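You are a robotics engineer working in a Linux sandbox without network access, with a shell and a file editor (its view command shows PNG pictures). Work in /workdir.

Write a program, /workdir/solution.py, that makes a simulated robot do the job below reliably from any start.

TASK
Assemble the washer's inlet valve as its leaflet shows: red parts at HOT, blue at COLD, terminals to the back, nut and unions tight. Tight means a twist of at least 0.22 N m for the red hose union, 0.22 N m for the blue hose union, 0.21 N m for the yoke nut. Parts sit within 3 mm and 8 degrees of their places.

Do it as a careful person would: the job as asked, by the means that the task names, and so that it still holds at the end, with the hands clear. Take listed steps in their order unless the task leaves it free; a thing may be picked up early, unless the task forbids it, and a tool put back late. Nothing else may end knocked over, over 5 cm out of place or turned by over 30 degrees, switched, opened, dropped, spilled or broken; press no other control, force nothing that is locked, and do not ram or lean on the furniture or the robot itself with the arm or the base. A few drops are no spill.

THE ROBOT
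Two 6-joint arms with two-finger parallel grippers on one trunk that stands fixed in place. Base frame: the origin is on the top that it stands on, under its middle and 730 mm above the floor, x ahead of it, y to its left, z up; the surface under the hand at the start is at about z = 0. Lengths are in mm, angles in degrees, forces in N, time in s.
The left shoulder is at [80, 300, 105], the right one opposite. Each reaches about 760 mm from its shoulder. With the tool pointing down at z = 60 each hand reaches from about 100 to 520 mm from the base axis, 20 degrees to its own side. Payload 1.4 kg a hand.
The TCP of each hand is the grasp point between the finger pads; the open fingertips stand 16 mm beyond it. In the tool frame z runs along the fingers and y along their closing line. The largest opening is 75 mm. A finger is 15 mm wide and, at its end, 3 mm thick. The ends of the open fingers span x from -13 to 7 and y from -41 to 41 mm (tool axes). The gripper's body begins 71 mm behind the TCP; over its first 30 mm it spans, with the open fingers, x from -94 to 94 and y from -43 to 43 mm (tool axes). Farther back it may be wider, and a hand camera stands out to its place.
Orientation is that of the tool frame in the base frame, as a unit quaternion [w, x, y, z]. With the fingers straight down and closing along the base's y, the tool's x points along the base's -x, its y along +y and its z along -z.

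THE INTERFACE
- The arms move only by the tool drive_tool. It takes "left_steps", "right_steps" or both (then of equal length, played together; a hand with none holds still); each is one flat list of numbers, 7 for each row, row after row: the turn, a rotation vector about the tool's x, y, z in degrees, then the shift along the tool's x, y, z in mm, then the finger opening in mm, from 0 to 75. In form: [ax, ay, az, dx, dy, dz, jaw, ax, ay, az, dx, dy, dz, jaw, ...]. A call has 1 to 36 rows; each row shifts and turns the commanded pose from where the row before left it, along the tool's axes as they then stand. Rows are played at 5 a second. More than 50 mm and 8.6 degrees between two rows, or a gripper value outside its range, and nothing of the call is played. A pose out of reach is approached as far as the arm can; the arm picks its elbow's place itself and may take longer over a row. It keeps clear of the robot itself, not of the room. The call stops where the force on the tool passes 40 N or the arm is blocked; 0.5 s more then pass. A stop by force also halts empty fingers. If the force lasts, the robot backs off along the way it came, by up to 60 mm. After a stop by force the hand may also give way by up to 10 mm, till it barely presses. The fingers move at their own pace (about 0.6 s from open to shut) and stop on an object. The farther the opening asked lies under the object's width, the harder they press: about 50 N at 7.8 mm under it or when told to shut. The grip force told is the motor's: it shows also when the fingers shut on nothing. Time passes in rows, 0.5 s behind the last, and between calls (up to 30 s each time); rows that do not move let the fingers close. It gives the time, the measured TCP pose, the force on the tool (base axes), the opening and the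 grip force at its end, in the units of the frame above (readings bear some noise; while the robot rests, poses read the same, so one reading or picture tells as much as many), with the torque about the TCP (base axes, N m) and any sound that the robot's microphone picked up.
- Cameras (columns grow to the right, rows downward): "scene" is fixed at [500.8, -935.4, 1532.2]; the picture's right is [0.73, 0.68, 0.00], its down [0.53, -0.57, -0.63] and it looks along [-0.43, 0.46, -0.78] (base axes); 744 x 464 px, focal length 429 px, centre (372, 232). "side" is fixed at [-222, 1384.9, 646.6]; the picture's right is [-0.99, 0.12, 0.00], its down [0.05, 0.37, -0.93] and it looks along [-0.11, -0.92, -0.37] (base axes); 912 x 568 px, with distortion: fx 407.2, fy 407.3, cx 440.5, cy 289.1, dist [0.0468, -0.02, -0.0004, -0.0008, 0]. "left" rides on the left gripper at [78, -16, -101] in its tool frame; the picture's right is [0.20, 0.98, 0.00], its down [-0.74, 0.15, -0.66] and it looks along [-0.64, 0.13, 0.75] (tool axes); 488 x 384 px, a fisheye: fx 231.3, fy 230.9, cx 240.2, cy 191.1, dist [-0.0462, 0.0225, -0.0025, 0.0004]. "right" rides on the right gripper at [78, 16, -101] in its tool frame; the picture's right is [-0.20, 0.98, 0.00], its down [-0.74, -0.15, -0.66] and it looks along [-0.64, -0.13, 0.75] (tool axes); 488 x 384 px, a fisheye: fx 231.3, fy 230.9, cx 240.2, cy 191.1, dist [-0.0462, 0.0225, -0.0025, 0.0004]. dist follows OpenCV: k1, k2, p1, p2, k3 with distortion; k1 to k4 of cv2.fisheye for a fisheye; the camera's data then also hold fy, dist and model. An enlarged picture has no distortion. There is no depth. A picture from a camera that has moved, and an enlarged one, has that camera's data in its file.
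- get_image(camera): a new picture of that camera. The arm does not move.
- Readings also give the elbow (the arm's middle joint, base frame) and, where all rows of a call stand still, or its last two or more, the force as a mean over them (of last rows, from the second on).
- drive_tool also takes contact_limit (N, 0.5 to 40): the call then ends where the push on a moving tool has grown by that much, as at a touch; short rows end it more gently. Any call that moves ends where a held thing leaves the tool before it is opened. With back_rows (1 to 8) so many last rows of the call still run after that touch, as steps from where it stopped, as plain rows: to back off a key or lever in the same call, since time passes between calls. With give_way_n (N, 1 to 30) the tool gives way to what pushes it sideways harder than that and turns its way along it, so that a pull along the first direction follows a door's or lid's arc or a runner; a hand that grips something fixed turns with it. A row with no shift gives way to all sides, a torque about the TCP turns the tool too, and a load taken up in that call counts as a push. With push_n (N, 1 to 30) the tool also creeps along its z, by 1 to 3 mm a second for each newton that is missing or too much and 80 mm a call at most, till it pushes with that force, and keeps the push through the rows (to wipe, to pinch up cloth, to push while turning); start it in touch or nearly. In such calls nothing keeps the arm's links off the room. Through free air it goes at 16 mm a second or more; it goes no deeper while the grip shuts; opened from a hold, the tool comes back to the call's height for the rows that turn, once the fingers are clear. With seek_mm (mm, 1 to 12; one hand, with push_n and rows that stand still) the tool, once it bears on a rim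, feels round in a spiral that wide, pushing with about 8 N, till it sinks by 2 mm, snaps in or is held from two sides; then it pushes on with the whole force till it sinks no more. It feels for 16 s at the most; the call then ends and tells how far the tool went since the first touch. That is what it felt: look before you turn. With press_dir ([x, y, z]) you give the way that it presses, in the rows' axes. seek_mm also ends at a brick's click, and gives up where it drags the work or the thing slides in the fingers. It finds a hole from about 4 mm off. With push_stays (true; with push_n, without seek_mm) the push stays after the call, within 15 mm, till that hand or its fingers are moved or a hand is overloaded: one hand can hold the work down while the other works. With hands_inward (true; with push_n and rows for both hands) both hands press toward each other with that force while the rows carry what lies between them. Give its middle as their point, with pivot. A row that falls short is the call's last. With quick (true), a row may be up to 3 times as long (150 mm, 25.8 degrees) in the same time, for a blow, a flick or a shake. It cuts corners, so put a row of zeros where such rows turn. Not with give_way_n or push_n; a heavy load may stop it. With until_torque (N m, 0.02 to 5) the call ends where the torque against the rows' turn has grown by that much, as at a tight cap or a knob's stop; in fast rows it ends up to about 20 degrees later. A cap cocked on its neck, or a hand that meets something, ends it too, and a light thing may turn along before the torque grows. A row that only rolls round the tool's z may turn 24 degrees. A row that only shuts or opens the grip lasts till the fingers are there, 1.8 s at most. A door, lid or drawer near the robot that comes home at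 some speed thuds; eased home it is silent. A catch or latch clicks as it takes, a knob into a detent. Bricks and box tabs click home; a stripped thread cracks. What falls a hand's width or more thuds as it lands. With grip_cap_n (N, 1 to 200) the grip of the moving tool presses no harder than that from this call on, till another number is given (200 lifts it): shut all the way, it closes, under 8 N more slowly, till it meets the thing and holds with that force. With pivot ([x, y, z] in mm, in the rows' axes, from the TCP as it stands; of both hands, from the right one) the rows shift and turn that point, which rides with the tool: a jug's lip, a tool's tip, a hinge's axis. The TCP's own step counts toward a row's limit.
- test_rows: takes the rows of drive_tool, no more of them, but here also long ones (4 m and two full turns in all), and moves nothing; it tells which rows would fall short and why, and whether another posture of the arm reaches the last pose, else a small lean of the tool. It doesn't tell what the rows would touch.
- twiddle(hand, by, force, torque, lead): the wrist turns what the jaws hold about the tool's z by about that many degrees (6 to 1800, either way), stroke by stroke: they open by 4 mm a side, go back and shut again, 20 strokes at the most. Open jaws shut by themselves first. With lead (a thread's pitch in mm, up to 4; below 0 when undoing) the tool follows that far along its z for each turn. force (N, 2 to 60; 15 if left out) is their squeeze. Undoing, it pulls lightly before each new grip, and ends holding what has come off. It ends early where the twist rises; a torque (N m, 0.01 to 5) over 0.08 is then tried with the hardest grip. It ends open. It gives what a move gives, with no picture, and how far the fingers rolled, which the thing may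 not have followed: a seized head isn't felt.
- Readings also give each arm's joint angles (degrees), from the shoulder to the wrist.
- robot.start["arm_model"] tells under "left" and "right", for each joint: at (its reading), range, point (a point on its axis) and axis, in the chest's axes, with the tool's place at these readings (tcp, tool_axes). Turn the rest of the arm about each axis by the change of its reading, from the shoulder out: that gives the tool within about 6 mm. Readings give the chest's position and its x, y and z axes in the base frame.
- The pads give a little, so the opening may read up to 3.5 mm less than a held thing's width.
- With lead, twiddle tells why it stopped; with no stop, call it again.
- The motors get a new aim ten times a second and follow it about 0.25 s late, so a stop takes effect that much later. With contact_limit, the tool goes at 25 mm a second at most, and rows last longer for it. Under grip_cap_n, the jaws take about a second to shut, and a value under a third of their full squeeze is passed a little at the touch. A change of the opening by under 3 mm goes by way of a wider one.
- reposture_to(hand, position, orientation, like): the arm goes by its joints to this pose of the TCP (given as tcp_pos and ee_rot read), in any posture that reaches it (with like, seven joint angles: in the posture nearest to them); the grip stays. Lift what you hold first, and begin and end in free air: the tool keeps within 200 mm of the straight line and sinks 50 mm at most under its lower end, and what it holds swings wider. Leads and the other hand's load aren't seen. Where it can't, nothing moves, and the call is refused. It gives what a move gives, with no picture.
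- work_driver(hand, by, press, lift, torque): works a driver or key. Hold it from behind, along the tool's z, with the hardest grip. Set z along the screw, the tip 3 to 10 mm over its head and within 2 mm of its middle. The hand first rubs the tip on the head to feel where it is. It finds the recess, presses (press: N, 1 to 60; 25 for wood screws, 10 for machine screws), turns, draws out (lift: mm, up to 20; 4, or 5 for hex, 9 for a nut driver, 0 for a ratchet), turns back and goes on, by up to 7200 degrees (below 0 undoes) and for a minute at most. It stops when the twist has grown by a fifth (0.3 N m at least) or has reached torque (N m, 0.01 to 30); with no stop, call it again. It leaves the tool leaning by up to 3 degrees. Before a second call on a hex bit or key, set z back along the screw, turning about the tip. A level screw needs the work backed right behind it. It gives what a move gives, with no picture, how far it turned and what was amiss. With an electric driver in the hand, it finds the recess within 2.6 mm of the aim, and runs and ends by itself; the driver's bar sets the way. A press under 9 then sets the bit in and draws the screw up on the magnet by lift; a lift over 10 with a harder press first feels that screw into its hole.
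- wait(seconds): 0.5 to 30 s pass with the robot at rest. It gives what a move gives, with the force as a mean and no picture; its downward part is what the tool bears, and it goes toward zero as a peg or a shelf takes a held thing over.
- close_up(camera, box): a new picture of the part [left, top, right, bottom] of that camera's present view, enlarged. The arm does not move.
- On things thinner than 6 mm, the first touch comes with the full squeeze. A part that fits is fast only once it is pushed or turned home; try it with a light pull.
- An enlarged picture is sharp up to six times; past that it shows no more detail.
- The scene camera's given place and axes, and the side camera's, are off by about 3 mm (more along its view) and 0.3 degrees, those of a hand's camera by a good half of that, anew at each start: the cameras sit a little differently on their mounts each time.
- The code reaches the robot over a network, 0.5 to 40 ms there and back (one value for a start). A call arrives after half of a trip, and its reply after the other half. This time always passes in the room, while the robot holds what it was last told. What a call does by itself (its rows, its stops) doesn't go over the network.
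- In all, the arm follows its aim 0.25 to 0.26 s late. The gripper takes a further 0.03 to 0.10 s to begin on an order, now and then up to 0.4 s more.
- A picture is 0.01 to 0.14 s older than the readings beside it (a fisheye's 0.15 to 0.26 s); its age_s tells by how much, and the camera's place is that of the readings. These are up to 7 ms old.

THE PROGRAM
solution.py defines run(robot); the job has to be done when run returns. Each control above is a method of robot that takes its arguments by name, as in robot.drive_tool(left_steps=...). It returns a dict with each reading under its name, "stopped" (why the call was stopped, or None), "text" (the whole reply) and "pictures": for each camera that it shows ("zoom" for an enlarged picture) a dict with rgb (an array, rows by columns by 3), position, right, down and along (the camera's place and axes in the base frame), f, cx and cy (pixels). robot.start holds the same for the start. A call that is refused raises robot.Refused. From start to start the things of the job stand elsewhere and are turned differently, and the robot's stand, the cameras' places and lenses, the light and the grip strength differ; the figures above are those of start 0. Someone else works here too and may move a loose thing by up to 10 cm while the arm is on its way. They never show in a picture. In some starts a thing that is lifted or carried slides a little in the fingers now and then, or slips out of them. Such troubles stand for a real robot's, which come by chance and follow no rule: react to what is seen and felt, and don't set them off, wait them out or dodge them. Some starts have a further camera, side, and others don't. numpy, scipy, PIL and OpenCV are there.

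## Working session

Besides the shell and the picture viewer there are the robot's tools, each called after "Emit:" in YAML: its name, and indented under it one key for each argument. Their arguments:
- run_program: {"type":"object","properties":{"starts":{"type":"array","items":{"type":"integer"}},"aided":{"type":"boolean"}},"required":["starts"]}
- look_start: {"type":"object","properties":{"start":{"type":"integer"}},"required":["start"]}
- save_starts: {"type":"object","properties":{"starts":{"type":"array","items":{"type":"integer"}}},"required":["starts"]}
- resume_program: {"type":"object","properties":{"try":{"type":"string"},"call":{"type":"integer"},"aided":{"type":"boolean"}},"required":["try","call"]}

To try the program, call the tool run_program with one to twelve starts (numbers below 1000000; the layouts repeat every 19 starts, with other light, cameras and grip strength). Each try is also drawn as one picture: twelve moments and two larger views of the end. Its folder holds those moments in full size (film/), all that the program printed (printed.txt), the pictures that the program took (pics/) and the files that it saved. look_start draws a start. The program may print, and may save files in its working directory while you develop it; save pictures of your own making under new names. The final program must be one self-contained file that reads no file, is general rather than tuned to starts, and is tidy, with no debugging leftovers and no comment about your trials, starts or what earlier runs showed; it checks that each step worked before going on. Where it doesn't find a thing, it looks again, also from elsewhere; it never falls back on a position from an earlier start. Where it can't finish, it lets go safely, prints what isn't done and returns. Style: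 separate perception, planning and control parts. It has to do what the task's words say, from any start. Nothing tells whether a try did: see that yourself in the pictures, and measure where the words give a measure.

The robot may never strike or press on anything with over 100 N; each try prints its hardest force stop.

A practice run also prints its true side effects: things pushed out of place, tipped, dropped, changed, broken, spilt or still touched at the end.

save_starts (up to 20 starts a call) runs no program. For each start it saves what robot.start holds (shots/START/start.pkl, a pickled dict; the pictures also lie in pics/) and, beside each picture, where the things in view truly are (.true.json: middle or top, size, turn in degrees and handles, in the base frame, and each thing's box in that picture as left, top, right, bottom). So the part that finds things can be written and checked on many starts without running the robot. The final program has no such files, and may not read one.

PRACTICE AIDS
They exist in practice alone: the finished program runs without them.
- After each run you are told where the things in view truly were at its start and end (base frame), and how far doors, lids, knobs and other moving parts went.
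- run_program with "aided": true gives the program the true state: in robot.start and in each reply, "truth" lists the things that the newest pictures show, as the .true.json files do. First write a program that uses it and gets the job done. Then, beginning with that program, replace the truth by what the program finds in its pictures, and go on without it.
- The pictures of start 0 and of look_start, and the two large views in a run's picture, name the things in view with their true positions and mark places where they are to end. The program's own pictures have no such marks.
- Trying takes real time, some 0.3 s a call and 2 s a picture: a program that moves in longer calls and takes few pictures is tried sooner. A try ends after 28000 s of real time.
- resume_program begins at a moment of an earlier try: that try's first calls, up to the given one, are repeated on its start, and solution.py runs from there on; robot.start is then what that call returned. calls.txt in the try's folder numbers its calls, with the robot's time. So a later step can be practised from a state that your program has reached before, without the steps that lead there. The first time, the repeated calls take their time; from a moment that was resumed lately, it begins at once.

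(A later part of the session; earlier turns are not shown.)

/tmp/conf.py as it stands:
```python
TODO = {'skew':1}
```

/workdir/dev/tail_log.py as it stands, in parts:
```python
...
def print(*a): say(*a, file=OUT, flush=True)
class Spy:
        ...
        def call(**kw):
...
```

```bash
cd /workdir && ctx(){ echo "### $1 $2"; grep -m${4:-1} -B$3 -A${5:-0} "$2" runs/039_start$1/out.txt | grep -v "anchor\| None " | cut -c1-150; }; ctx 51 "washer at HOT: it does" 52 1 12;  ctx 26 "coil at HOT: it does" 14 1 10; ctx 26 "no way to take it" 3 2 3; ctx 29 "no clear way" 10 1 5
```

```text
### 51 washer at HOT: it does
    fit insert hose washer [248, 247] 0.78 [ 0.07 -0.05 -0.03 -0.16 -0.16 -0.01]
    gauge 8.2 [ 0.3 -0.7] 0.1
     line insert [ 1.15 -0.5   2.02 -0.24 -0.4   0.12] F [-4.1  4.3 -1.9] M [-0.04  0.    0.04] w 24.1 ff 5.8
     line insert [ 0.56  0.71  0.12 -0.05 -0.23  0.12] F [-0.1  0.8  0.3] M [ 0.05 -0.02  0.02] w 24.1 ff 6.0
    fit insert hose washer [250, 249] 0.84 [-0.03  0.05  0.01  0.27  0.04 -0.02]
    gauge 15.7 [-0.37 -0.12] 0.3
     line insert [-1.88  0.81 -1.44  0.66  0.32  0.01] F [ 3.  -2.1  1.5] M [0.   0.02 0.02] w 24.1 ff 6.0
     line insert [-0.11  0.56 -1.36  0.24  0.26  0.2 ] F [-0.3 -0.9 -1. ] M [ 0.05 -0.05  0.03] w 24.1 ff 6.0
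     line insert [-0.21  0.07  0.43  0.11  0.19 -0.11] F [ 0.8 -0.9  0.3] M [0.01 0.01 0.02] w 24.1 ff 6.0
      [725] stopped: touch
     line insert [ 0.7  -0.86  7.08 -0.15 -0.21 -0.23] F [ 3.3 -2.5  2.6] M [ 0.03 -0.01  0.  ] w 24.1 ff 5.8
    fit insert hose washer [252, 251] 0.85 [ 0.02 -0.02 -0.03  0.16  0.45 -0.03]
    gauge 8.9 [ 1.03 -1.09] 0.2
     line insert [ 0.51  0.3  -3.28 -0.17  0.16  0.1 ] F [ 1.  -1.3 -0.5] M [ 0.   -0.06  0.04] w 24.1 ff 6.4
     line insert [ 0.89 -0.75  3.78 -0.43 -0.49 -0.03] F [-3.3  3.6 -2. ] M [-0.03 -0.01 -0.02] w 24.1 ff 6.7
     line insert [-0.58  0.65  0.07  0.1  -0.09 -0.  ] F [-3.9  3.7 -2.2] M [-0.03  0.02 -0.03] w 24.1 ff 6.2
    fit insert hose washer [254, 253] 0.81 [-0.01 -0.   -0.01 -0.03  0.02 -0.01]
    gauge 16.0 [-0.38  1.24] 0.1
     line insert [-0.3   0.75 -0.32 -0.02  0.03 -0.01] F [-4.   3.4 -1.9] M [0.   0.04 0.  ] w 24.1 ff 6.4
     line insert [-0.39  0.55  0.86  0.03  0.14  0.03] F [-1.2  1.5  0.3] M [ 0.06  0.   -0.01] w 24.1 ff 6.1
     line insert [ 0.09 -0.54  0.06  0.04  0.12 -0.15] F [0.4 1.1 1. ] M [ 0.01  0.06 -0.02] w 24.1 ff 5.7
     line insert [-0.61 -0.04 -3.16  0.28  0.4   0.02] F [-0.9  1.1 -1.7] M [ 0.02  0.   -0.01] w 24.1 ff 5.1
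      [737] stopped: touch
     line insert [ 0.42 -0.27  5.65  0.04  0.12 -0.02] F [ 2.2 -1.9  0.9] M [0.04 0.02 0.  ] w 24.1 ff 5.9
    fit insert hose washer [256, 255] 0.72 [-0.58  0.5   0.71  0.34  0.49 -0.05]
    gauge 7.6 [-0.18  0.33] 0.9
     line insert [-1.02  0.06 -2.3   0.08  0.06 -0.1 ] F [ 0.3 -1.4 -1.7] M [-0.01  0.03 -0.02] w 24.1 ff 6.2
     line insert [ 1.26 -1.25  2.82 -0.38 -0.49 -0.11] F [-3.5  2.8 -1.8] M [-0.04 -0.02 -0.01] w 24.1 ff 5.5
     line insert [-0.71  0.66 -1.72  0.09  0.2   0.25] F [ 0.6 -2.5  0. ] M [ 0.01  0.01 -0.02] w 24.1 ff 5.9
    fit insert hose washer [258, 257] 0.84 [ 0.59 -0.48 -0.68 -0.28 -0.59  0.03]
    gauge 12.6 [-0.42 -0.6 ] 0.7
     line insert [ 0.75 -0.22  1.84 -0.13 -0.26  0.02] F [-4.8  3.7 -2.4] M [-0.05 -0.04  0.01] w 24.1 ff 5.9
     line insert [-0.15  0.19 -0.28  0.09  0.01  0.09] F [-4.2  3.5 -3.1] M [-0.05 -0.03 -0.02] w 24.1 ff 6.6
      [747] stopped: touch
     line insert [-0.2   0.25  5.59  0.25  0.07 -0.1 ] F [-0.2 -0.6 -0.1] M [-0.04 -0.02  0.01] w 24.1 ff 6.3
    fit insert hose washer [260, 259] 0.79 [ 0.01  0.01  0.02 -0.07  0.06 -0.01]
    gauge 7.8 [-0.53 -0.15] 0.3
     line insert [ 0.41  0.18 -0.47 -0.22 -0.07  0.11] F [-1.6  1.2 -1.4] M [-0.03 -0.05  0.  ] w 24.1 ff 5.7
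washer at HOT: it does not go in
      [754] stopped: touch
     line set_down [ 0.01 -0.32  6.96  0.07  0.13 -0.05] F [-0.6  1.1  0.7] M [-0.06 -0.02  0.  ] w 24.1 ff 5.2
     press  [-0.1 -0.5 -0.4] F [-0.4  3.7  4.9] M [ 0.   -0.08  0.  ] w 24.1 ff 6.0
    recognise 262 [266. -76.  22.] ('hose washer', array([271.1, -73.1,  13.1]), 0, 0.87) 0.2s
   survey done; missing [] 16 call 761 t 1067.7 real 1793 cpu 179 pics 263 MB 294
   survey done; missing [] 16 call 761 t 1067.7 real 1793 cpu 179 pics 263 MB 294
   survey done; missing [] 16 call 761 t 1067.7 real 1793 cpu 179 pics 263 MB 294
   survey done; missing [] 16 call 761 t 1067.7 real 1793 cpu 179 pics 263 MB 294
== washer at HOT call 761 t 1067.7 real 1793 cpu 179 pics 263 MB 294
   plan right final at [271. -73.  13.] tilt 0 lean 10 stroke 0.0 [ 47.  12. 112.  47.  -0.  -2.] [39. 37. 64. 71. -1. -8.]
    recognise 263 [271. -73.  15.] ('hose washer', array([270.1, -73.4,  13.8]), 0, 0.92) 0.4s
   plan right final at [270. -73.  14.] tilt 0 lean 10 stroke 0.0 [ 47.  12. 112.  47.  -0.  -2.] [39. 37. 64. 71. -1. -8.]
### 26 coil at HOT: it does
    gauge 52.3 [-3.89  0.84] 0.3
     line insert [-0.7  -0.45 -4.44 -0.21 -0.13 -0.09] F [3.9 5.7 1. ] M [-0.05  0.01 -0.02] w 37.5 ff 29.3
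     line insert [ 1.52  0.11  3.95  0.44 -0.17 -0.24] F [0.4 2.  0.9] M [-0.01 -0.04 -0.02] w 37.5 ff 29.3
     line insert [-1.55 -1.42 -3.69 -0.3   0.23  0.23] F [ 2.2  2.3 -0.9] M [ 0.03  0.02 -0.04] w 37.5 ff 28.7
     line insert [ 0.72  1.5   3.18  0.33 -0.28  0.1 ] F [-2.9 -5.3 -3.1] M [ 0.04 -0.01  0.02] w 37.5 ff 29.0
     line insert [ 0.44 -1.32  3.04  0.16 -0.13 -0.09] F [1.7 4.1 8.2] M [-0.07  0.25  0.  ] w 37.5 ff 28.6
     press  [-0.08  0.19 -0.26] F [0.  1.1 6.8] M [-0.05  0.21  0.03] w 37.5 ff 28.3
    fit insert red coil [149, 148] 0.62 [-0.06 -0.09  0.01  0.06  0.34 -0.15]
    gauge 0.9 [ 0.96 -0.62] 0.2
    fit install red coil [151, 150] 0.7 [ 2.46 -0.53  0.6  -0.21 -0.4   0.1 ]
coil at HOT: it does not sit in its place
    fit find_again valve [153] 0.48 [ 0.6   1.08  0.59  0.37 -0.37 -0.11]
    fit find_again red coil [153, 152] 0.79 [ 2.14 -0.2   0.79  0.14 -0.18  0.22]
== coil at HOT call 363 t 478.6 real 802 cpu 104 pics 154 MB 358
   seated at [ 2.14 -0.2   0.79  0.14 -0.18 -0.02]
    TRUE [('red coil', [459.0, 60.0, 69.0], -90.0, 0, [52.0, 87.0])]
== coil at COLD call 363 t 478.6 real 802 cpu 104 pics 154 MB 358
   plan right final at [290. -66.  13.] tilt 0 lean 25 stroke 0.0 [ 42.   4. 118.  37. -13. -38.] [40. 35. 66. 57. 19. 36.]
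    recognise 154 [291. -59.  30.] ('blue coil', array([288.6, -65.8,  12.3]), 1, 0.85) 1.3s
### 26 no way to take it
== hose union at COLD call 852 t 1221.7 real 1992 cpu 175 pics 271 MB 358
   plan left staging at [130. 364.  25.] tilt 113 lean 120 stroke 0 [ 31. -13. 141.  64. -14. -33.] [-73.  27.  93.  48. -18.  46.]
    recognise 271 [120. 346.  16.] ('blue hose union', array([124.8, 361.3,  24.7]), 113, 0.59) 0.2s
hose union at COLD: there is no way to take it
    recognise 273 [138. 354.  22.] ('blue hose union', array([125.2, 360.7,  25.1]), 112, 0.52) 0.7s
   survey done; missing [] 16 call 862 t 1238.8 real 2010 cpu 179 pics 274 MB 358
   survey done; missing [] 16 call 866 t 1244.2 real 2017 cpu 181 pics 276 MB 358
--
== hose union at COLD call 928 t 1307.2 real 2105 cpu 196 pics 321 MB 358
   plan left staging at [125. 361.  25.] tilt 112 lean 120 stroke 0 [ 30. -11. 141.  65. -15. -36.] [-72.  40.  72.  66. -23.  13.]
    recognise 321 [114. 343.  17.] ('blue hose union', array([124. , 360.6,  24.5]), 112, 0.6) 0.2s
hose union at COLD: there is no way to take it
    recognise 323 [138. 353.  22.] ('blue hose union', array([125.3, 361. ,  25.6]), 112, 0.52) 0.4s
   survey done; missing [] 16 call 938 t 1323.8 real 2120 cpu 200 pics 324 MB 358
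   survey done; missing [] 16 call 944 t 1331.6 real 2130 cpu 202 pics 327 MB 358
### 29 no clear way
   survey done; missing ['hose washer'] 15 call 128 t 167.2 real 393 cpu 60 pics 87 MB 285
== diaphragm at HOT call 128 t 167.2 real 393 cpu 60 pics 87 MB 285
   plan left staging at [516. 336.  16.] tilt 123 lean 150 stroke 0 [-10.  49.  68.  75. -29. 114.] [-49.  21. 112.  34.  30. -76.]
   NO ROUTE left [-39.  -8.  92.  69.   6. -84.] [-11.  57.  30.  86. -29. 113.] call 128 t 167.2 real 401 cpu 63 pics 87 MB 285
diaphragm at HOT: there is no clear way
    recognise 88 [526. 331.  22.] ('diaphragm', array([515.3, 341.2,  14.8]), 120, 0.83) 2.3s
   survey done; missing ['hose washer'] 15 call 132 t 173.5 real 412 cpu 65 pics 90 MB 285
   survey done; missing ['hose washer'] 15 call 132 t 173.5 real 412 cpu 65 pics 90 MB 285
   survey done; missing ['hose washer'] 15 call 132 t 173.5 real 412 cpu 65 pics 90 MB 285
```

```bash
cd /workdir && awk '/^== hose union at COLD/{n++} n>=3' runs/039_start26/out.txt | grep -v "anchor\| None \|swivel\|stopped: stopped" | cut -c1-230 | head -50; grep -h "out of reach, appr" runs/039_*/out.txt | cut -c1-300 | head -12; cat > dev/tries.py <<'E'
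import sys,glob,re,collections
R=collections.defaultdict(list)
for f in sorted(sum([glob.glob(f'/workdir/runs/{p}_*/out.txt') for p in sys.argv[1:]],[])):
    cur=None
    for l in open(f):
        if l.startswith('=='): cur=re.sub(r' at .*| call.*','',l[3:]).strip();R[cur].append(0)
        elif l.startswith('    gauge'): R[cur][-1]+=1
for k,v in R.items(): print(k,sorted(collections.Counter(v).items()))
E
python3 dev/tries.py 036 038; python3 dev/tries.py 039
```

```text
== hose union at COLD call 1024 t 1399.1 real 2236 cpu 221 pics 390 MB 358
   plan left staging at [125. 361.  26.] tilt 112 lean 115 stroke 0 [ 22. -10. 141.  67. -21. -48.] [-74.  34.  83.  56. -29.  10.]
    recognise 390 [114. 343.  17.] ('blue hose union', array([124.7, 360.5,  26.4]), 112, 0.6) 0.2s
   plan left staging at [125. 360.  26.] tilt 112 lean 115 stroke 0 [ 21. -10. 141.  68. -21. -48.] [-74.  33.  84.  55. -29.  11.]
    fit pick blue hose union [391] 0.6 [-0.6   0.18 -0.77 -0.13 -0.23  0.17]
      [1033] drive_tool left hand out of reach, approached as far as the arm can: row 1 (row 1: the arm would meet the robot's body; short by 4.0 mm and 0.0 degrees)
     line pick [ 2.38 -1.02  3.74  0.21  0.28  0.03] F [-0.5 -0.8  0.4] M [-0.05  0.   -0.02] w 63.8 ff 0.2
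      [1034] drive_tool left hand out of reach, approached as far as the arm can: row 1 (row 1: the arm would meet the robot's body; short by 5.0 mm and 0.0 degrees)
     line pick [ 2.38 -1.11  3.74  0.21  0.28  0.03] F [ 0.8 -1.7  1.1] M [-0.05  0.03  0.05] w 63.8 ff 0.1
      [1035] drive_tool left hand out of reach, approached as far as the arm can: row 1 (row 1: the arm would meet the robot's body; short by 5.0 mm and 0.0 degrees)
     line pick [ 2.28 -1.12  3.74  0.21  0.28  0.03] F [ 0.  -0.7  0.3] M [-0.02  0.    0.01] w 63.8 ff 0.1
      [1036] drive_tool left hand out of reach, approached as far as the arm can: row 1 (row 1: the arm would meet the robot's body; short by 5.0 mm and 0.0 degrees)
     line pick [ 2.28 -1.12  3.64  0.21  0.28  0.03] F [ 0.4 -0.5  0.9] M [-0.04  0.02  0.02] w 63.8 ff 0.0
      [1037] drive_tool left hand out of reach, approached as far as the arm can: row 1 (row 1: the arm would meet the robot's body; short by 4.0 mm and 0.0 degrees)
     line pick [ 2.44 -0.94  3.16  0.26 -0.06 -0.18] F [ 2.   0.2 -0.1] M [-0.03 -0.04  0.05] w 63.8 ff 0.0
     shut F [ 1.  -0.2  0. ] M [ 0.03 -0.02  0.01] w 34.7 ff 27.3
      [1041] stopped: touch
     line set_down [ 1.23  0.21  9.33  0.07 -0.58 -0.24] F [-1.4  1.7 -0.4] M [ 0.02 -0.04  0.02] w 34.7 ff 26.8
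     press  [ 0.55 -0.2  -0.85] F [-2.1  4.2  1.2] M [-0.01 -0.04  0.01] w 34.7 ff 27.4
   plan left staging at [260. -45.  37.] tilt 112 lean 65 stroke 60 [-52.   5. 128.   4.  28.  36.] [-75.  33.  93.  58. -35.  77.]
    recognise 392 [261. -24.  29.] ('blue hose union', array([259.9, -46. ,  36. ]), 113, 0.68) 0.2s
   plan left staging at [260. -46.  36.] tilt 113 lean 70 stroke 60 [-53.   6. 124.  10.  25.  37.] [-75.  33.  93.  58. -35.  77.]
    fit pick blue hose union [393] 0.74 [-0.86  0.15  0.22  0.17 -0.41  0.21]
     line pick [ 0.11  0.26 -0.72  0.31 -0.44  0.18] F [ 1.5 -1.9  0.7] M [0.02 0.04 0.  ] w 63.8 ff 0.0
     shut F [0.2 0.7 0.2] M [-0.03  0.01  0.  ] w 34.4 ff 26.3
    fit check_load blue hose union [394] 0.73 [ 0.08 -0.18 -0.37  1.68  0.13  0.65]
     line set_down [ 3.89  1.55  6.02  0.78 -2.02 -0.38] F [-1.3  1.   4.5] M [0.06 0.05 0.04] w 34.4 ff 25.9
     press  [ 0.11 -0.01 -0.01] F [-1.2  1.3  4.7] M [0.09 0.02 0.02] w 34.4 ff 25.9
   plan right final at [292.  -1.  22.] tilt 0 lean 15 stroke 120 [53. 21. 97. 45.  1. -7.] [ 41.  32.  72.  65.  -8. -49.]
    recognise 395 [292.  -1.  45.] ('blue hose union', array([289.4,  -2.8,  13.3]), 0, 0.79) 0.3s
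   plan right final at [289.  -3.  13.] tilt 0 lean 10 stroke 120 [53. 25. 93. 50.  2. -7.] [ 43.  36.  66.  72.  -6. -63.]
    fit pick blue hose union [396] 0.77 [-1.35  1.31 -0.03 -0.07  0.14  2.19]
     line pick [ 0.55  0.01 -1.23 -0.27  0.03 -0.36] F [0.6 0.5 1.4] M [ 0.03  0.02 -0.02] w 64.1 ff 0.2
     line pick [ 0.15  0.01 -1.17 -0.04  0.28 -0.08] F [1.3 1.4 0.8] M [-0.01 -0.03 -0.01] w 64.1 ff 0.0
     shut F [0.1 0.1 0.5] M [0.01 0.02 0.  ] w 34.2 ff 28.6
    fit check_load blue hose union [397] 0.75 [-0.16 -0.34  0.59 -0.09 -0.03 -0.06]
    fit check_base hose washer [399, 398] 0.8 [ 0.22 -0.04 -0.15 -1.55 -0.43 -0.24]
    fit insert blue hose union [401, 400] 0.68 [ 0.01  0.06 -0.26 -0.34 -0.1   0.11]
    gauge 28.0 [-1.14 -0.27] 1.3
     line insert [-0.47 -0.46  1.98  0.02  0.07 -0.22] F [2.  3.3 0.6] M [-0.07  0.01 -0.02] w 34.2 ff 28.6
     line insert [-0.66  0.2  -0.64 -0.07  0.13  0.16] F [2.7 3.  0.5] M [-0.07 -0.01 -0.02] w 34.2 ff 29.0
     line insert [-0.26 -0.12  0.17 -0.07  0.14 -0.16] F [2.7 3.1 1.2] M [-0.03  0.01 -0.04] w 34.2 ff 28.8
      [1083] stopped: touch
     line insert [-0.34 -0.66 11.13  0.36 -0.62  0.06] F [-0.1  0.7  1.9] M [-0.02  0.04  0.01] w 34.2 ff 28.5
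     press  [-0.1  -0.01 -0.38] F [-0.5 -0.8  4.8] M [-0.03  0.03 -0.04] w 34.2 ff 28.4
    fit insert blue hose union [403, 402] 0.66 [ 0.01  0.02  0.02 -0.27 -0.06 -0.13]
    gauge 15.0 [0.58 0.11] 0.8
     wriggle [-2.61 -1.99  0.   -0.3   0.73 -0.  ] [-2.49 -1.87 -3.58] F [-2.8 -2.7 -1.5] M [ 0.02  0.01 -0.03] w 34.2 ff 28.0
     wriggle [ 5.13  2.11 -0.    0.14  0.09 -0.  ] [ 2.89  0.2  -3.45] F [-1.8 -0.1  1.3] M [ 0.   -0.21 -0.08] w 35.0 ff 31.4
     wriggle [-0.75  1.65 -0.    0.46 -0.6   0.  ] [-1.21  1.53 -0.1 ] F [2.3 3.3 5.2] M [ 0.05  0.05 -0.43] w 35.0 ff 32.0
      [877] drive_tool left hand out of reach, approached as far as the arm can: row 1 (row 1: the arm can't take that pose from this posture; short by 0.0 mm and 3.0 degrees)
      [977] drive_tool left hand out of reach, approached as far as the arm can: row 1 (row 1: the arm can't take that pose from this posture; short by 0.0 mm and 3.0 degrees)
      [1033] drive_tool left hand out of reach, approached as far as the arm can: row 1 (row 1: the arm would meet the robot's body; short by 4.0 mm and 0.0 degrees)
      [1034] drive_tool left hand out of reach, approached as far as the arm can: row 1 (row 1: the arm would meet the robot's body; short by 5.0 mm and 0.0 degrees)
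      [1035] drive_tool left hand out of reach, approached as far as the arm can: row 1 (row 1: the arm would meet the robot's body; short by 5.0 mm and 0.0 degrees)
      [1036] drive_tool left hand out of reach, approached as far as the arm can: row 1 (row 1: the arm would meet the robot's body; short by 5.0 mm and 0.0 degrees)
      [1037] drive_tool left hand out of reach, approached as far as the arm can: row 1 (row 1: the arm would meet the robot's body; short by 4.0 mm and 0.0 degrees)
      [688] drive_tool right hand out of reach, approached as far as the arm can: row 1 (row 1: the arm can't take that pose from this posture; short by 0.0 mm and 3.0 degrees)
      [909] drive_tool right hand out of reach, approached as far as the arm can: row 1 (row 1: the arm can't take that pose from this posture; short by 0.0 mm and 3.0 degrees)
      [1008] drive_tool right hand out of reach, approached as far as the arm can: row 1 (row 1: the arm can't take that pose from this posture; short by 0.0 mm and 3.0 degrees)
diaphragm [(0, 3), (2, 32), (3, 2)]
plunger [(0, 5), (2, 32), (3, 1)]
plunger guide [(0, 3), (2, 16), (3, 16)]
coil [(0, 5), (2, 32)]
yoke [(0, 3), (2, 13), (3, 3)]
yoke nut [(0, 1), (2, 14), (3, 1), (5, 1)]
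strainer [(0, 3), (2, 32)]
washer [(2, 28), (4, 3), (8, 1)]
hose union [(0, 5), (2, 16), (3, 16)]
diaphragm [(0, 2), (2, 22), (3, 2)]
plunger [(2, 23), (3, 1)]
plunger guide [(0, 2), (2, 11), (3, 11), (5, 2)]
coil [(0, 2), (2, 24)]
yoke [(0, 1), (2, 10), (3, 2)]
yoke nut [(0, 5), (2, 11), (3, 1)]
strainer [(0, 1), (2, 24)]
washer [(2, 21), (4, 4), (8, 2)]
hose union [(0, 3), (2, 12), (3, 12)]
```

```bash
cd /workdir && cat > dev/twist.py <<'E'
import sys,glob,re
for f in sorted(sum([glob.glob(f'/workdir/runs/{p}_*/out.txt') for p in sys.argv[1:]],[])):
    cur=None;T=[];out=[]
    for l in open(f):
        m=re.match(r'\s+swivel (\S+) -> (\S+) twist (\S+)',l)
        if l.startswith('=='): T=[];cur=l[3:]
        elif m: T.append((float(m[1]),float(m[2]),float(m[3])))
        elif l.startswith('   seated') and ('nut' in cur or 'union' in cur):
            tot=-sum(b for a,b,c in T if a<0)
            out.append(f'{tot:.0f}deg '+' '.join(f'{c:.2f}({b:.0f})' for a,b,c in T[-4:]))
    print(f.split('/')[-2][-2:],' | '.join(out))
E
python3 dev/twist.py 039
```

```text
21 2314deg 0.35(-3) -0.15(-2) 0.26(-1) 0.50(-2) | 1097deg 0.25(-2) 0.36(-2) 0.42(-2) 0.47(-2) | 1088deg 0.33(-2) 0.39(-2) 0.41(-2) 0.47(-3)
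22 2290deg 0.34(-2) 0.30(-2) 0.32(-2) 0.42(-3) | 1091deg -0.04(-14) 0.20(-0) 0.33(-2) 0.44(-2) | 1087deg 0.25(-0) 0.41(-2) 0.42(-2) 0.53(-2)
24 2284deg 0.29(-3) 0.34(-2) 0.39(-2) 0.45(-2) | 1088deg 0.22(-1) 0.26(-2) 0.42(-2) 0.49(-2) | 1093deg 0.16(-1) 0.34(-2) 0.43(-2) 0.47(-2)
26 2320deg 0.39(-2) -0.04(-10) 0.35(-1) 0.51(-2) | 1112deg 0.12(-0) -0.11(-1) 0.24(-0) 0.51(-1) | 1100deg 0.16(-1) 0.28(-2) 0.38(-2) 0.50(-2)
29 2298deg 0.34(-2) 0.38(-2) 0.39(-2) 0.57(-2) | 1086deg 0.21(-0) 0.27(-2) 0.30(-2) 0.48(-2) | 1097deg 0.25(-2) 0.36(-2) 0.31(-2) 0.56(-2)
34 2309deg 0.30(-2) 0.35(-2) 0.33(-3) 0.52(-2) | 1088deg 0.21(-0) 0.33(-2) 0.41(-2) 0.55(-2) | 1084deg 0.22(-1) 0.30(-2) 0.43(-2) 0.54(-2)
39 2305deg 0.34(-2) 0.30(-2) 0.39(-2) 0.44(-2) | 1092deg 0.17(-1) 0.31(-2) 0.36(-2) 0.49(-2) | 1095deg 0.21(-1) 0.29(-2) 0.39(-2) 0.51(-2)
44 2274deg 0.28(-2) 0.22(-3) 0.33(-2) 0.46(-2) | 1082deg -0.07(-6) 0.29(-1) 0.37(-2) 0.48(-2) | 1091deg 0.20(-0) 0.32(-1) 0.39(-2) 0.56(-2)
46 2281deg 0.34(-2) 0.34(-2) 0.34(-2) 0.49(-2) | 1093deg 0.21(-2) 0.31(-2) 0.42(-2) 0.53(-2) | 1104deg 0.32(-2) 0.37(-2) 0.43(-2) 0.51(-2)
47 2317deg -0.03(61) -0.19(-1) 0.28(-1) 0.48(-1) | 1094deg -0.15(-3) 0.30(-1) 0.39(-2) 0.45(-2) | 1092deg 0.22(-2) 0.27(-2) 0.37(-2) 0.47(-2)
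51 2287deg 0.33(-3) 0.32(-3) 0.36(-2) 0.43(-2) | 1103deg 0.29(-3) 0.31(-2) 0.38(-2) 0.46(-2) | 1100deg 0.26(-2) 0.36(-2) 0.42(-2) 0.51(-2)
68 2298deg 0.36(-2) 0.36(-3) 0.41(-2) 0.44(-2) | 1097deg 0.26(-2) 0.38(-2) 0.41(-2) 0.52(-2) | 1094deg 0.02(-21) 0.24(-1) 0.33(-2) 0.47(-2)
```

```bash
cd /workdir; ls; ls src dev; wc -l src/*; cat build.sh mk.sh
```

```text
__pycache__
build.sh
dev
mk.sh
old
pics
runs
shots
solution.py
src
start0
dev:
base0.py
bundle.py
coils.py
data.py
det.py
ed.py
eng.py
feas.py
kin0.py
kin1.py
lib.py
lint.py
m1.py
mont.py
p1.py
parts0.py
pm.py
refine.py
scores.py
show.py
sim.py
t1.py
t2.py
t3.py
t4.py
t5.py
t6.py
t7.py
t8.py
tail_log.py
tries.py
twist.py
u1.py
u2.py
u3.py
u4.py
util0.py
v1.py
v2.py
v3.py
v4.py
w1.py
w10.py
w11.py
w12.py
w13.py
w14.py
w15.py
w16.py
w17.py
w18.py
w19.py
w2.py
w20.py
w21.py
w22.py
w23.py
w24.py
w25.py
w26.py
w27.py
w28.py
w29.py
w3.py
w30.py
w31.py
w32.py
w4.py
w5.py
w6.py
w7.py
w8.py
w9.py
x1.py
x10.py
x11.py
x2.py
x3.py
x4.py
x5.py
x6.py
x7.py
x8.py
x9.py

src:
a_geometry.py
b_shapes.py
c_robot_model.py
d_catalogue.py
e_pictures.py
f_finding.py
g_calibration.py
h_planning.py
i_transfers.py
j_arm.py
k_scout.py
l_hands.py
m_job.py
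   138 src/a_geometry.py
   178 src/b_shapes.py
   114 src/c_robot_model.py
   252 src/d_catalogue.py
   189 src/e_pictures.py
   202 src/f_finding.py
    55 src/g_calibration.py
   154 src/h_planning.py
   180 src/i_transfers.py
   227 src/j_arm.py
   237 src/k_scout.py
   185 src/l_hands.py
   177 src/m_job.py
  2288 total
#!/bin/bash
cd /workdir; cat src/*.py "$@" > solution.py; python3 -c "compile(open('solution.py').read(),'s','exec')"; wc -l solution.py
#!/bin/bash
# mk.sh TAIL 'todo' [snapshot file]
cd /workdir; python3 - "$@" <<'P' > /tmp/conf.py
import sys,base64,zlib,pickle
print('TODO =',sys.argv[2])
if len(sys.argv)>3:
    b=open(sys.argv[3],'rb').read();print('SNAP =',repr(base64.b64encode(zlib.compress(b))));print('call',pickle.loads(b)['call'],file=sys.stderr)
P
./build.sh dev/tail_log.py $1 /tmp/conf.py
```

```bash
cd /workdir; cat src/l_hands.py
```

```text
# =============================================================================
# Control: picking, fitting and screwing
# =============================================================================

TIGHTNESS = 2.0


class Hands:
    """The moves that touch parts. Each raises Trouble unless it is seen or felt to have worked."""

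    def __init__(self, station, scout):
        self.station, self.scout = station, scout

    @property
    def bench(self):
        return self.station.bench

    def pick(self, part, transfer, lift):
        """Takes up a part that the hand hovers over."""
        arm, hold, grip = transfer[:3]
        if norm(difference(backed_off(part.pose @ grip, 7), arm.tool)[3:]) > 10:
            self.station.go(arm, hover(arm, part.pose @ grip, self.station.relief(arm)))
            self.scout.confirm(arm, part)
        arm.let_go(roomy_opening(arm, part.pose @ grip, hold.width, Relief(self.bench.shapes(without=part))))
        arm.line(backed_off(part.pose @ grip, 30))
        for _ in range(3):
            arm.line(backed_off(part.pose @ grip, 7), stride=12, rest=3)
            expected = part.middle
            if not self.scout.measure(arm, part, doubt((2.5, 2.5, 1.5), (0.5, 0.5, 3) if tilt(part.pose) < 3 else 2.5)):
                raise Trouble('it is not where it was')
            if norm(part.middle - expected) < 3:
                break
        arm.line(part.pose @ grip, contact_limit=12)
        if norm(difference(part.pose @ grip, arm.tool)[:3]) > 10:
            raise Trouble('something is in the way of the fingers')
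        arm.settle(part.pose @ grip, 0.8, contact_limit=12)
        arm.squeeze(hold.squeeze)
        if not (hold.width - 5 if hold.exact else 6) < arm.opening < hold.width + 3.5:
            raise Trouble('the grip failed')
        slid = difference(inverse(arm.tool) @ part.pose, inverse(grip)) * [1, 0, 1, 0, 1, 0]
        arm.take(part, nudged(inverse(grip), slid))
        arm.rise(lift)
        if hold.exact:
            self.check_load(arm)

    @staticmethod
    def play_in_hand(arm):
        """How a part may have shifted between the finger pads."""
        return doubt((1.5, 0.3, 1.5), (1, 5, 1), arm.tool)

    def check_load(self, arm):
        if not self.scout.measure(arm, arm.load, self.play_in_hand(arm)):
            raise Trouble('it is not in the hand as it should be')
        arm.load_pose = inverse(arm.tool) @ arm.load.pose

    def set_down(self, arm, tool):
        """Puts the part in the hand on the board, with the tool at about this pose."""
        self.station.go(arm, raised(tool, 8))
        arm.line(raised(tool, -6), stride=3, contact_limit=7)
        arm.press(3)
        if tilt(arm.load.pose) < arm.load.kind.tipping:
            arm.load.pose = upright(arm.load.pose)
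        arm.let_go(arm.opening + 12)
        arm.rise(40)

    def free(self, arm):
        """Empties a hand without harm, and takes it up."""
        if arm.load:
            arm.rise(np.clip(160 - arm.tool[2, 3], 0, 45))
            tool = plan_set_down(arm, self.bench, self.station.relief(arm))
            if tool is None:
                raise Trouble('there is no place to put it down')
            self.station.park(self.station.other(arm))
            self.set_down(arm, tool)
        elif arm.tool[2, 3] < 140:
            arm.let_go(max(arm.jaw, arm.opening + 10))
            arm.rise(40)

    def bring(self, step, transfer):
        self.station.go(transfer.arm, raised(transfer.goal @ inverse(transfer.arm.load_pose), step.entry + 10))

    def aim(self, arm, step, height):
        """The tool pose that has the part in the hand on its way in at some height, turned no more than it has to be."""
        place, period = self.bench.way_in(step, height), step.kind.period
        spun = heading((inverse(place) @ upright(arm.load.pose))[:3, 0])
        return place @ spin(spun if period < 90 else spun - wrap(spun, period)) @ inverse(arm.load_pose)

    def gauge(self, arm, step):
        """Looks at the part in the hand, and tells its height over its seat."""
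        if not self.scout.measure_at_valve(arm, arm.load, self.play_in_hand(arm) + doubt(1, 1)):
            raise Trouble('it is not in the hand as it should be')
        return self.bench.height_over_seat(arm.load, step)

    def lower(self, step, transfer, ledge):
        """Lines the part in the hand up over a ledge on its way in, and lowers it till it bears on something."""
        arm = transfer.arm
        for gap in (6, 4, 2.2, 0.8):
            goal = self.aim(arm, step, ledge + gap)
            arm.line(goal)
            if gap < 6 and norm(difference(arm.tool, goal)[:2]) < 0.4:
                break
        arm.line(self.aim(arm, step, step.drop or step.thread - 3), stride=4, contact_limit=min(15, 2 * transfer.hold.squeeze))
        if not step.drop:
            arm.press(6)

    def feel_in(self, arm, step):
        """Sweeps a part that is caught on a rim to and fro across its place, along a star, till it sinks home."""
        twist = min(9, 250 / step.kind.shape.radius)
        for bearing in heading(arm_base(arm.side) - arm.load.middle) + 144 * np.arange(9):
            height = self.bench.height_over_seat(arm.load, step)
            sunk = height < step.home + 0.5
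            target = shifted(self.aim(arm, step, height), (0 if sunk else 3) * np.array([cos(bearing), sin(bearing), 0]))
            arm.wriggle(difference(target, arm.tool) * [1, 1, 0, 1, 1, 1], twist, 2)
            if sunk:
                return

    def insert(self, step, transfer):
        """Brings the part in the hand down onto its seat, or onto its thread."""
        arm, ledge = transfer.arm, step.entry
        for _ in range(4):
            self.gauge(arm, step)
            self.lower(step, transfer, ledge)
            height = self.gauge(arm, step)
            if height >= step.home and not step.drop:
                self.feel_in(arm, step)
                height = self.gauge(arm, step)
            if height < step.home:
                return
            ledge = min(height, step.entry)
            arm.settle(self.aim(arm, step, ledge + 7), 1.5)
        raise Trouble('it does not go in')

    def withdraw(self, step, transfer):
        arm, top = transfer.arm, self.bench.seat(step)[2, 3] + step.kind.height
        arm.let_go(transfer.hold.width + JAW_PLAY + 3)
        arm.rise(max(top - apply(arm.tool, fingers(arm.jaw).vertices)[:, 2].min(), 0) + 15)

    def turn_back(self, coil, transfer):
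        """Turns a coil that stands between the open fingers to its proper heading."""
        arm = transfer.arm
        arm.settle(coil.pose @ transfer.grip, 1.0, contact_limit=12)
        arm.squeeze(transfer.hold.squeeze)
        if abs(arm.opening - transfer.hold.width) > 3.5:
            raise Trouble(f'the grip on the {coil.kind.name} failed')
        arm.swivel(transfer.goal, difference(transfer.goal, coil.pose)[5], sweep=3, rest=2)
        coil.pose = transfer.goal

    def screw(self, part, step, transfer):
        """Turns a part down its thread, stroke by stroke, until it is tight."""
        arm, stroke, bench = transfer.arm, transfer.stroke, self.bench
        start = spin(heading((inverse(bench.seat(step)) @ transfer.goal)[:3, 0]))
        height = bench.height_over_seat(part, step)
        for number in range(int((step.thread + 5) / step.pitch * 360 / stroke)):
            if arm.load is None:
                part.pose = raised(bench.seat(step) @ start, height)
                if number % 3 == 1 and self.scout.measure_at_valve(arm, part, doubt((0.5, 0.5, 1.5), (1, 1, 6))):
                    height = bench.height_over_seat(part, step)
                arm.settle(raised(bench.seat(step) @ start, height) @ transfer.grip, 1.0, contact_limit=12)
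                arm.squeeze(transfer.hold.squeeze)
                arm.take(part, inverse(transfer.grip))
            if self.turn_down(arm, step, stroke, height < 1 + step.pitch * stroke / 360):
                return
            height -= step.pitch * stroke / 360
            arm.let_go(transfer.hold.width + STROKE_PLAY)
            back = difference(bench.seat(step) @ start @ transfer.grip, arm.tool)[5] % 360
            arm.swivel(bench.seat(step), back if back < 270 else back - 360, lift=6, until_torque=0.3)
        raise Trouble('it does not get tight')

    def turn_down(self, arm, step, stroke, gently):
        """One clockwise stroke. Tells whether it made the part tight."""
        seat, start = self.bench.seat(step), arm.tool

        def left():
            return stroke - (20 - difference(arm.tool, start)[5]) % 360 + 20

        for _ in range(8):
            if left() > 4:
                arm.swivel(seat, -left(), sweep=4 if gently else 8, rest=0, until_torque=0.2, **arm.pushing(4))
            for _ in range(12 if left() > 4 else 0):
                arm.swivel(seat, -2.5, rest=2, **arm.pushing(8))
                if arm.twist_about(seat) > step.twist * TIGHTNESS:
                    return True
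                if arm.twist_about(seat) < 0.13 or left() < 4:
                    break
        return False
```

```bash
cd /workdir; cat src/i_transfers.py
```

```text
# =============================================================================
# Planning: which arm takes a part how, and where to
# =============================================================================

JAW_PLAY, STROKE_PLAY = 7.0, 18.0
SPINS = np.arange(0, 360, 15)

# grip: the tool's pose in the part's frame; goal: the part's seat if final, else a pose on the board;
# stroke: how far a threaded part can be turned from there in one go.
Transfer = namedtuple('Transfer', 'arm hold grip goal final stroke', defaults=(0,))


def backed_off(tools, distance):
    """Tool poses drawn up along the planes of their finger pads."""
    closing = tools[..., :3, 1]
    return shifted(tools, distance * unit(UP - closing * closing[..., 2:]))


def efforts(arm, holds, tools, relief, lift, play=JAW_PLAY, reserve=2.0):
    """How awkward it is to hold a part at these tool poses, one row for each grip, and to rise from there."""
    lean = 180 - tilt(tools)
    good = (lean < 48) & (np.abs(tools[..., 2, 1]) < sin(30))
    room, clearance = np.full(good.shape, reserve), np.zeros(good.shape)
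    good[good] = joint_room(arm.readings_for(tools[good])) > 2
    room[good] = np.min([freedom(arm.side, arm.readings_for(backed_off(tools[good], up))) for up in (0, lift)], 0)
    for hold in set(holds):
        chosen = (room > reserve) & np.array([other == hold for other in holds])[:, None]
        if chosen.any():
            clearance[chosen] = hand_clearance(relief, arm.side, tools[chosen], hold.width + play, headroom=-0.5)
    drawbacks = np.array([[hold.drawback] for hold in holds])
    with np.errstate(divide='ignore'):
        return 20 / np.maximum(room - reserve, 0) + 6 / np.maximum(clearance - 0.5, 0) + (lean / 20) ** 2 + drawbacks


def seating(arm, step, seat, relief):
    """For each grip: the least effort at the seat, the part's spin there, and the stroke for a thread."""
    kind, lift = step.kind, step.entry - step.drop + 10
    spins = SPINS if step.twist else SPINS[SPINS % kind.period == 0]
    tools = raised(seat, step.drop) @ spin(spins) @ kind.grips[:, None]
    costs = efforts(arm, kind.holds, tools, relief, lift, STROKE_PLAY if step.twist else JAW_PLAY)
    if not step.twist:
        return costs.min(1), spins[costs.argmin(1)], np.zeros(len(costs))
    strokes = np.array([60, 120, 180])
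    costs = np.hstack([np.max([np.roll(costs, k, 1) for k in range(stroke // 15 + 1)], 0) + 720 / stroke for stroke in strokes])
    best = costs.argmin(1)
    return costs.min(1) - 6, spins[best % len(spins)], strokes[best // len(spins)]


def free_spots(bench, relief, count):
    """Poses on bare board that both arms reach, with the most room around them."""
    x, y = grid(np.arange(-190, 0, 6.0), np.arange(-260, 261, 6.0))
    points = apply(bench.board, np.c_[x, y, np.full(len(x), BOARD_TOP - VALVE_TOP)])
    bare = np.uint8(relief.levels[0] == BOARD_TOP)
    room = cv2.distanceTransform(bare, cv2.DIST_L2, 3)[relief.cells(points)]
    reach = np.max([norm(points - arm_base(side)) for side in SIDES.values()], 0)
    merit, spots = np.minimum(room, 45) - 0.1 * np.maximum(reach - 400, 0), []
    for _ in range(count):
        spots.append(points[np.argmax(merit)])
        merit[norm(points - spots[-1]) < 50] = -np.inf
    return pose(np.array(spots))


def set_downs(kind, grips):
    """For each grip, the most upright pose in which the hand can put a part on a level, and its tilt."""
    lean = arctan(grips[:, 2, 0], -grips[:, 2, 2])
    tipped = np.sign(lean) * np.maximum(np.abs(lean) - 35, 0)
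    return grounded(kind, pose(R=rotation(grips[:, :3, 1] * -tipped[:, None]))), np.abs(tipped)


def pinches(part):
    """Grips from any side on a part as it lies, good enough to carry it, and their holds."""
    hold, axes = part.kind.holds[-1], hand_axes(*grid(SPINS, range(-45, 46, 15)))
    tips = pose(apply(part.pose, [0, 0, (hold.low + hold.high) / 2]), axes) @ pose([0, 0, 3.5])
    grips, holds = [], []
    for tool in inverse(part.pose) @ tips @ pose(-FINGERTIP):
        x, y, _ = apply(inverse(tool), part.kind.cloud).T
        y = y[(-22 < x) & (x < 9)]
        grips.append(tool @ pose([0, (y.min() + y.max()) / 2, 0]))
        holds.append(hold._replace(width=2 * np.ceil(np.ptp(y) / 2), exact=False))
    for hold, grip in zip(part.kind.holds, part.kind.grips):
        grips += list(spin(SPINS[SPINS % part.kind.period == 0]) @ grip)
        holds += [hold._replace(exact=False)] * (len(grips) - len(holds))
    return np.array(grips), holds


class TransferPlanner:
    """Finds the easiest way to a part's seat, or else to a spot on the board from which there is one.

    The favourite arm is preferred, and after each mishap other grips are.
    """

    def __init__(self, arms, bench, part, step, mishaps, favourite):
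        self.arms, self.bench, self.part, self.kind, self.seat = arms, bench, part, part.kind, bench.seat(step)
        self.relief, self.mishaps, self.favourite = Relief(bench.shapes(without=part)), mishaps, favourite
        self.alike = spin(SPINS[SPINS % self.kind.period == 0])
        self.picks = {arm: self.pick_efforts(arm, part.pose) for arm in arms}
        self.seatings = {arm: seating(arm, step, self.seat, self.relief) for arm in arms}
        self.set_down, tipped = set_downs(self.kind, self.kind.grips)
        self.toppling = 4 + (tipped / self.kind.tipping) ** 2 * 30 + 20 * (tipped > 0.8 * self.kind.tipping)
        self.toppling[tipped > max(tilt(part.pose) - 30, 0)] = np.inf

    def best(self):
        """The transfer to begin with, or None."""
        options = []
        for ways, good_enough in ((self.seating, 10), (self.standing_up, 50), (self.moving_over, np.inf)):
            options += ways()
            if min(cost for cost, _ in options) < good_enough:
                return min(options, key=lambda option: option[0] - 5 * (option[1].arm is self.favourite))[1]
        return None

    def pick_efforts(self, arm, place):
        return efforts(arm, self.kind.holds, place @ self.alike @ self.kind.grips[:, None], self.relief, 40)

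    def whims(self, arm, count):
        return 2 * self.mishaps * np.random.default_rng([self.mishaps, self.arms.index(arm)]).random(count)

    def option(self, arm, costs, goals, final):
        """The cost and the transfer of the best grip, given each grip's cost after the pick and its goal."""
        costs = costs + self.picks[arm].min(1) + self.whims(arm, len(costs))
        i = np.argmin(costs)
        spun = self.alike[self.picks[arm][i].argmin()]
        return costs[i], Transfer(arm, self.kind.holds[i], spun @ self.kind.grips[i], goals[i] @ inverse(spun), final,
                                  self.seatings[arm][2][i])

    def seating(self):
        return [self.option(arm, costs, self.seat @ spin(spins), True) for arm, (costs, spins, _) in self.seatings.items()]

    def standing_up(self):
        kind = self.kind
        for spot in free_spots(self.bench, self.relief, 2):
            stands = spot @ spin(SPINS)
            onward = np.min([efforts(arm, kind.holds, stands @ kind.grips[:, None], self.relief, 40) + costs[:, None]
                             for arm, (costs, _, _) in self.seatings.items()], (0, 1))
            onward = np.tile(onward.reshape(len(self.alike), -1).min(0), len(self.alike))
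            for arm in self.arms:
                costs = efforts(arm, kind.holds, stands @ (self.set_down @ kind.grips)[:, None], self.relief, 20) + onward
                yield self.option(arm, costs.min(1) + self.toppling, stands[costs.argmin(1)] @ self.set_down, False)

    def moving_over(self):
        """Laying the part down as it lies now, at a spot and in a heading where it is easier to take."""
        part, (grips, holds) = self.part, pinches(self.part)
        places = free_spots(self.bench, self.relief, 1) @ spin(SPINS[::2]) @ grounded(part.kind, pose(R=part.pose[:3, :3]))
        onward = np.array([min((self.pick_efforts(arm, place).min(1) + np.minimum(self.toppling + 12, costs)).min()
                               for arm, (costs, _, _) in self.seatings.items()) for place in places])
        skew = np.minimum(((90 - angle_between(grips[:, :3, 1], UP)) / 12) ** 2, 15)
        for arm in self.arms:
            picks = efforts(arm, holds, part.pose @ grips[:, None], self.relief, 30, reserve=-1.0)[:, 0]
            picks += skew + self.whims(arm, len(skew))
            for i in np.argsort(picks)[:25]:
                costs = picks[i] + efforts(arm, [holds[i]], places[None] @ grips[i], self.relief, 20)[0] + onward + 10
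                yield costs.min(), Transfer(arm, holds[i], grips[i], places[costs.argmin()], False)


def plan_squaring(arms, bench, coil):
    """The easiest transfer that turns a coil under the yoke back to its heading, or None."""
    (grips, holds), seat = grips_for([COIL_UNDER_YOKE]), bench.seat(coil.step)
    tools, relief = np.array([coil.pose, seat]) @ grips[:, None], Relief(bench.shapes(without=coil))
    costs = np.array([efforts(arm, holds, tools, relief, 30).max(1) for arm in arms])
    arm, grip = np.unravel_index(costs.argmin(), costs.shape)
    return Transfer(arms[arm], holds[grip], grips[grip], seat, True) if np.isfinite(costs.min()) else None


def plan_set_down(arm, bench, relief):
    """A tool pose that puts the part in the hand on bare board, or None."""
    grip = inverse(arm.load_pose)
    tools = (free_spots(bench, relief, 3)[:, None] @ spin(SPINS) @ set_downs(arm.load.kind, grip[None])[0] @ grip).reshape(-1, 4, 4)
    tools = raised(tools, np.maximum(BOARD_TOP + 0.5 - apply(tools, fingers(arm.opening).vertices)[..., 2].min(1), 0))
    good = freedom(arm.side, arm.readings_for(np.array([tools, raised(tools, 20)]))).min(0) > 2
    good &= hand_clearance(relief, arm.side, tools, arm.opening + JAW_PLAY, headroom=-2) >= 2
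    return tools[np.argmin(np.where(good, norm(arm.readings_for(tools) - arm.q), np.inf))] if good.any() else None


def roomy_opening(arm, tool, width, relief):
    """The widest of some openings round a part that leaves the fingers clear of its neighbours."""
    for play in (28, 20, 13):
        if hand_clearance(relief, arm.side, tool[None], width + play + 6, headroom=-0.5)[0] > 0:
            return width + play
    return width + JAW_PLAY
```

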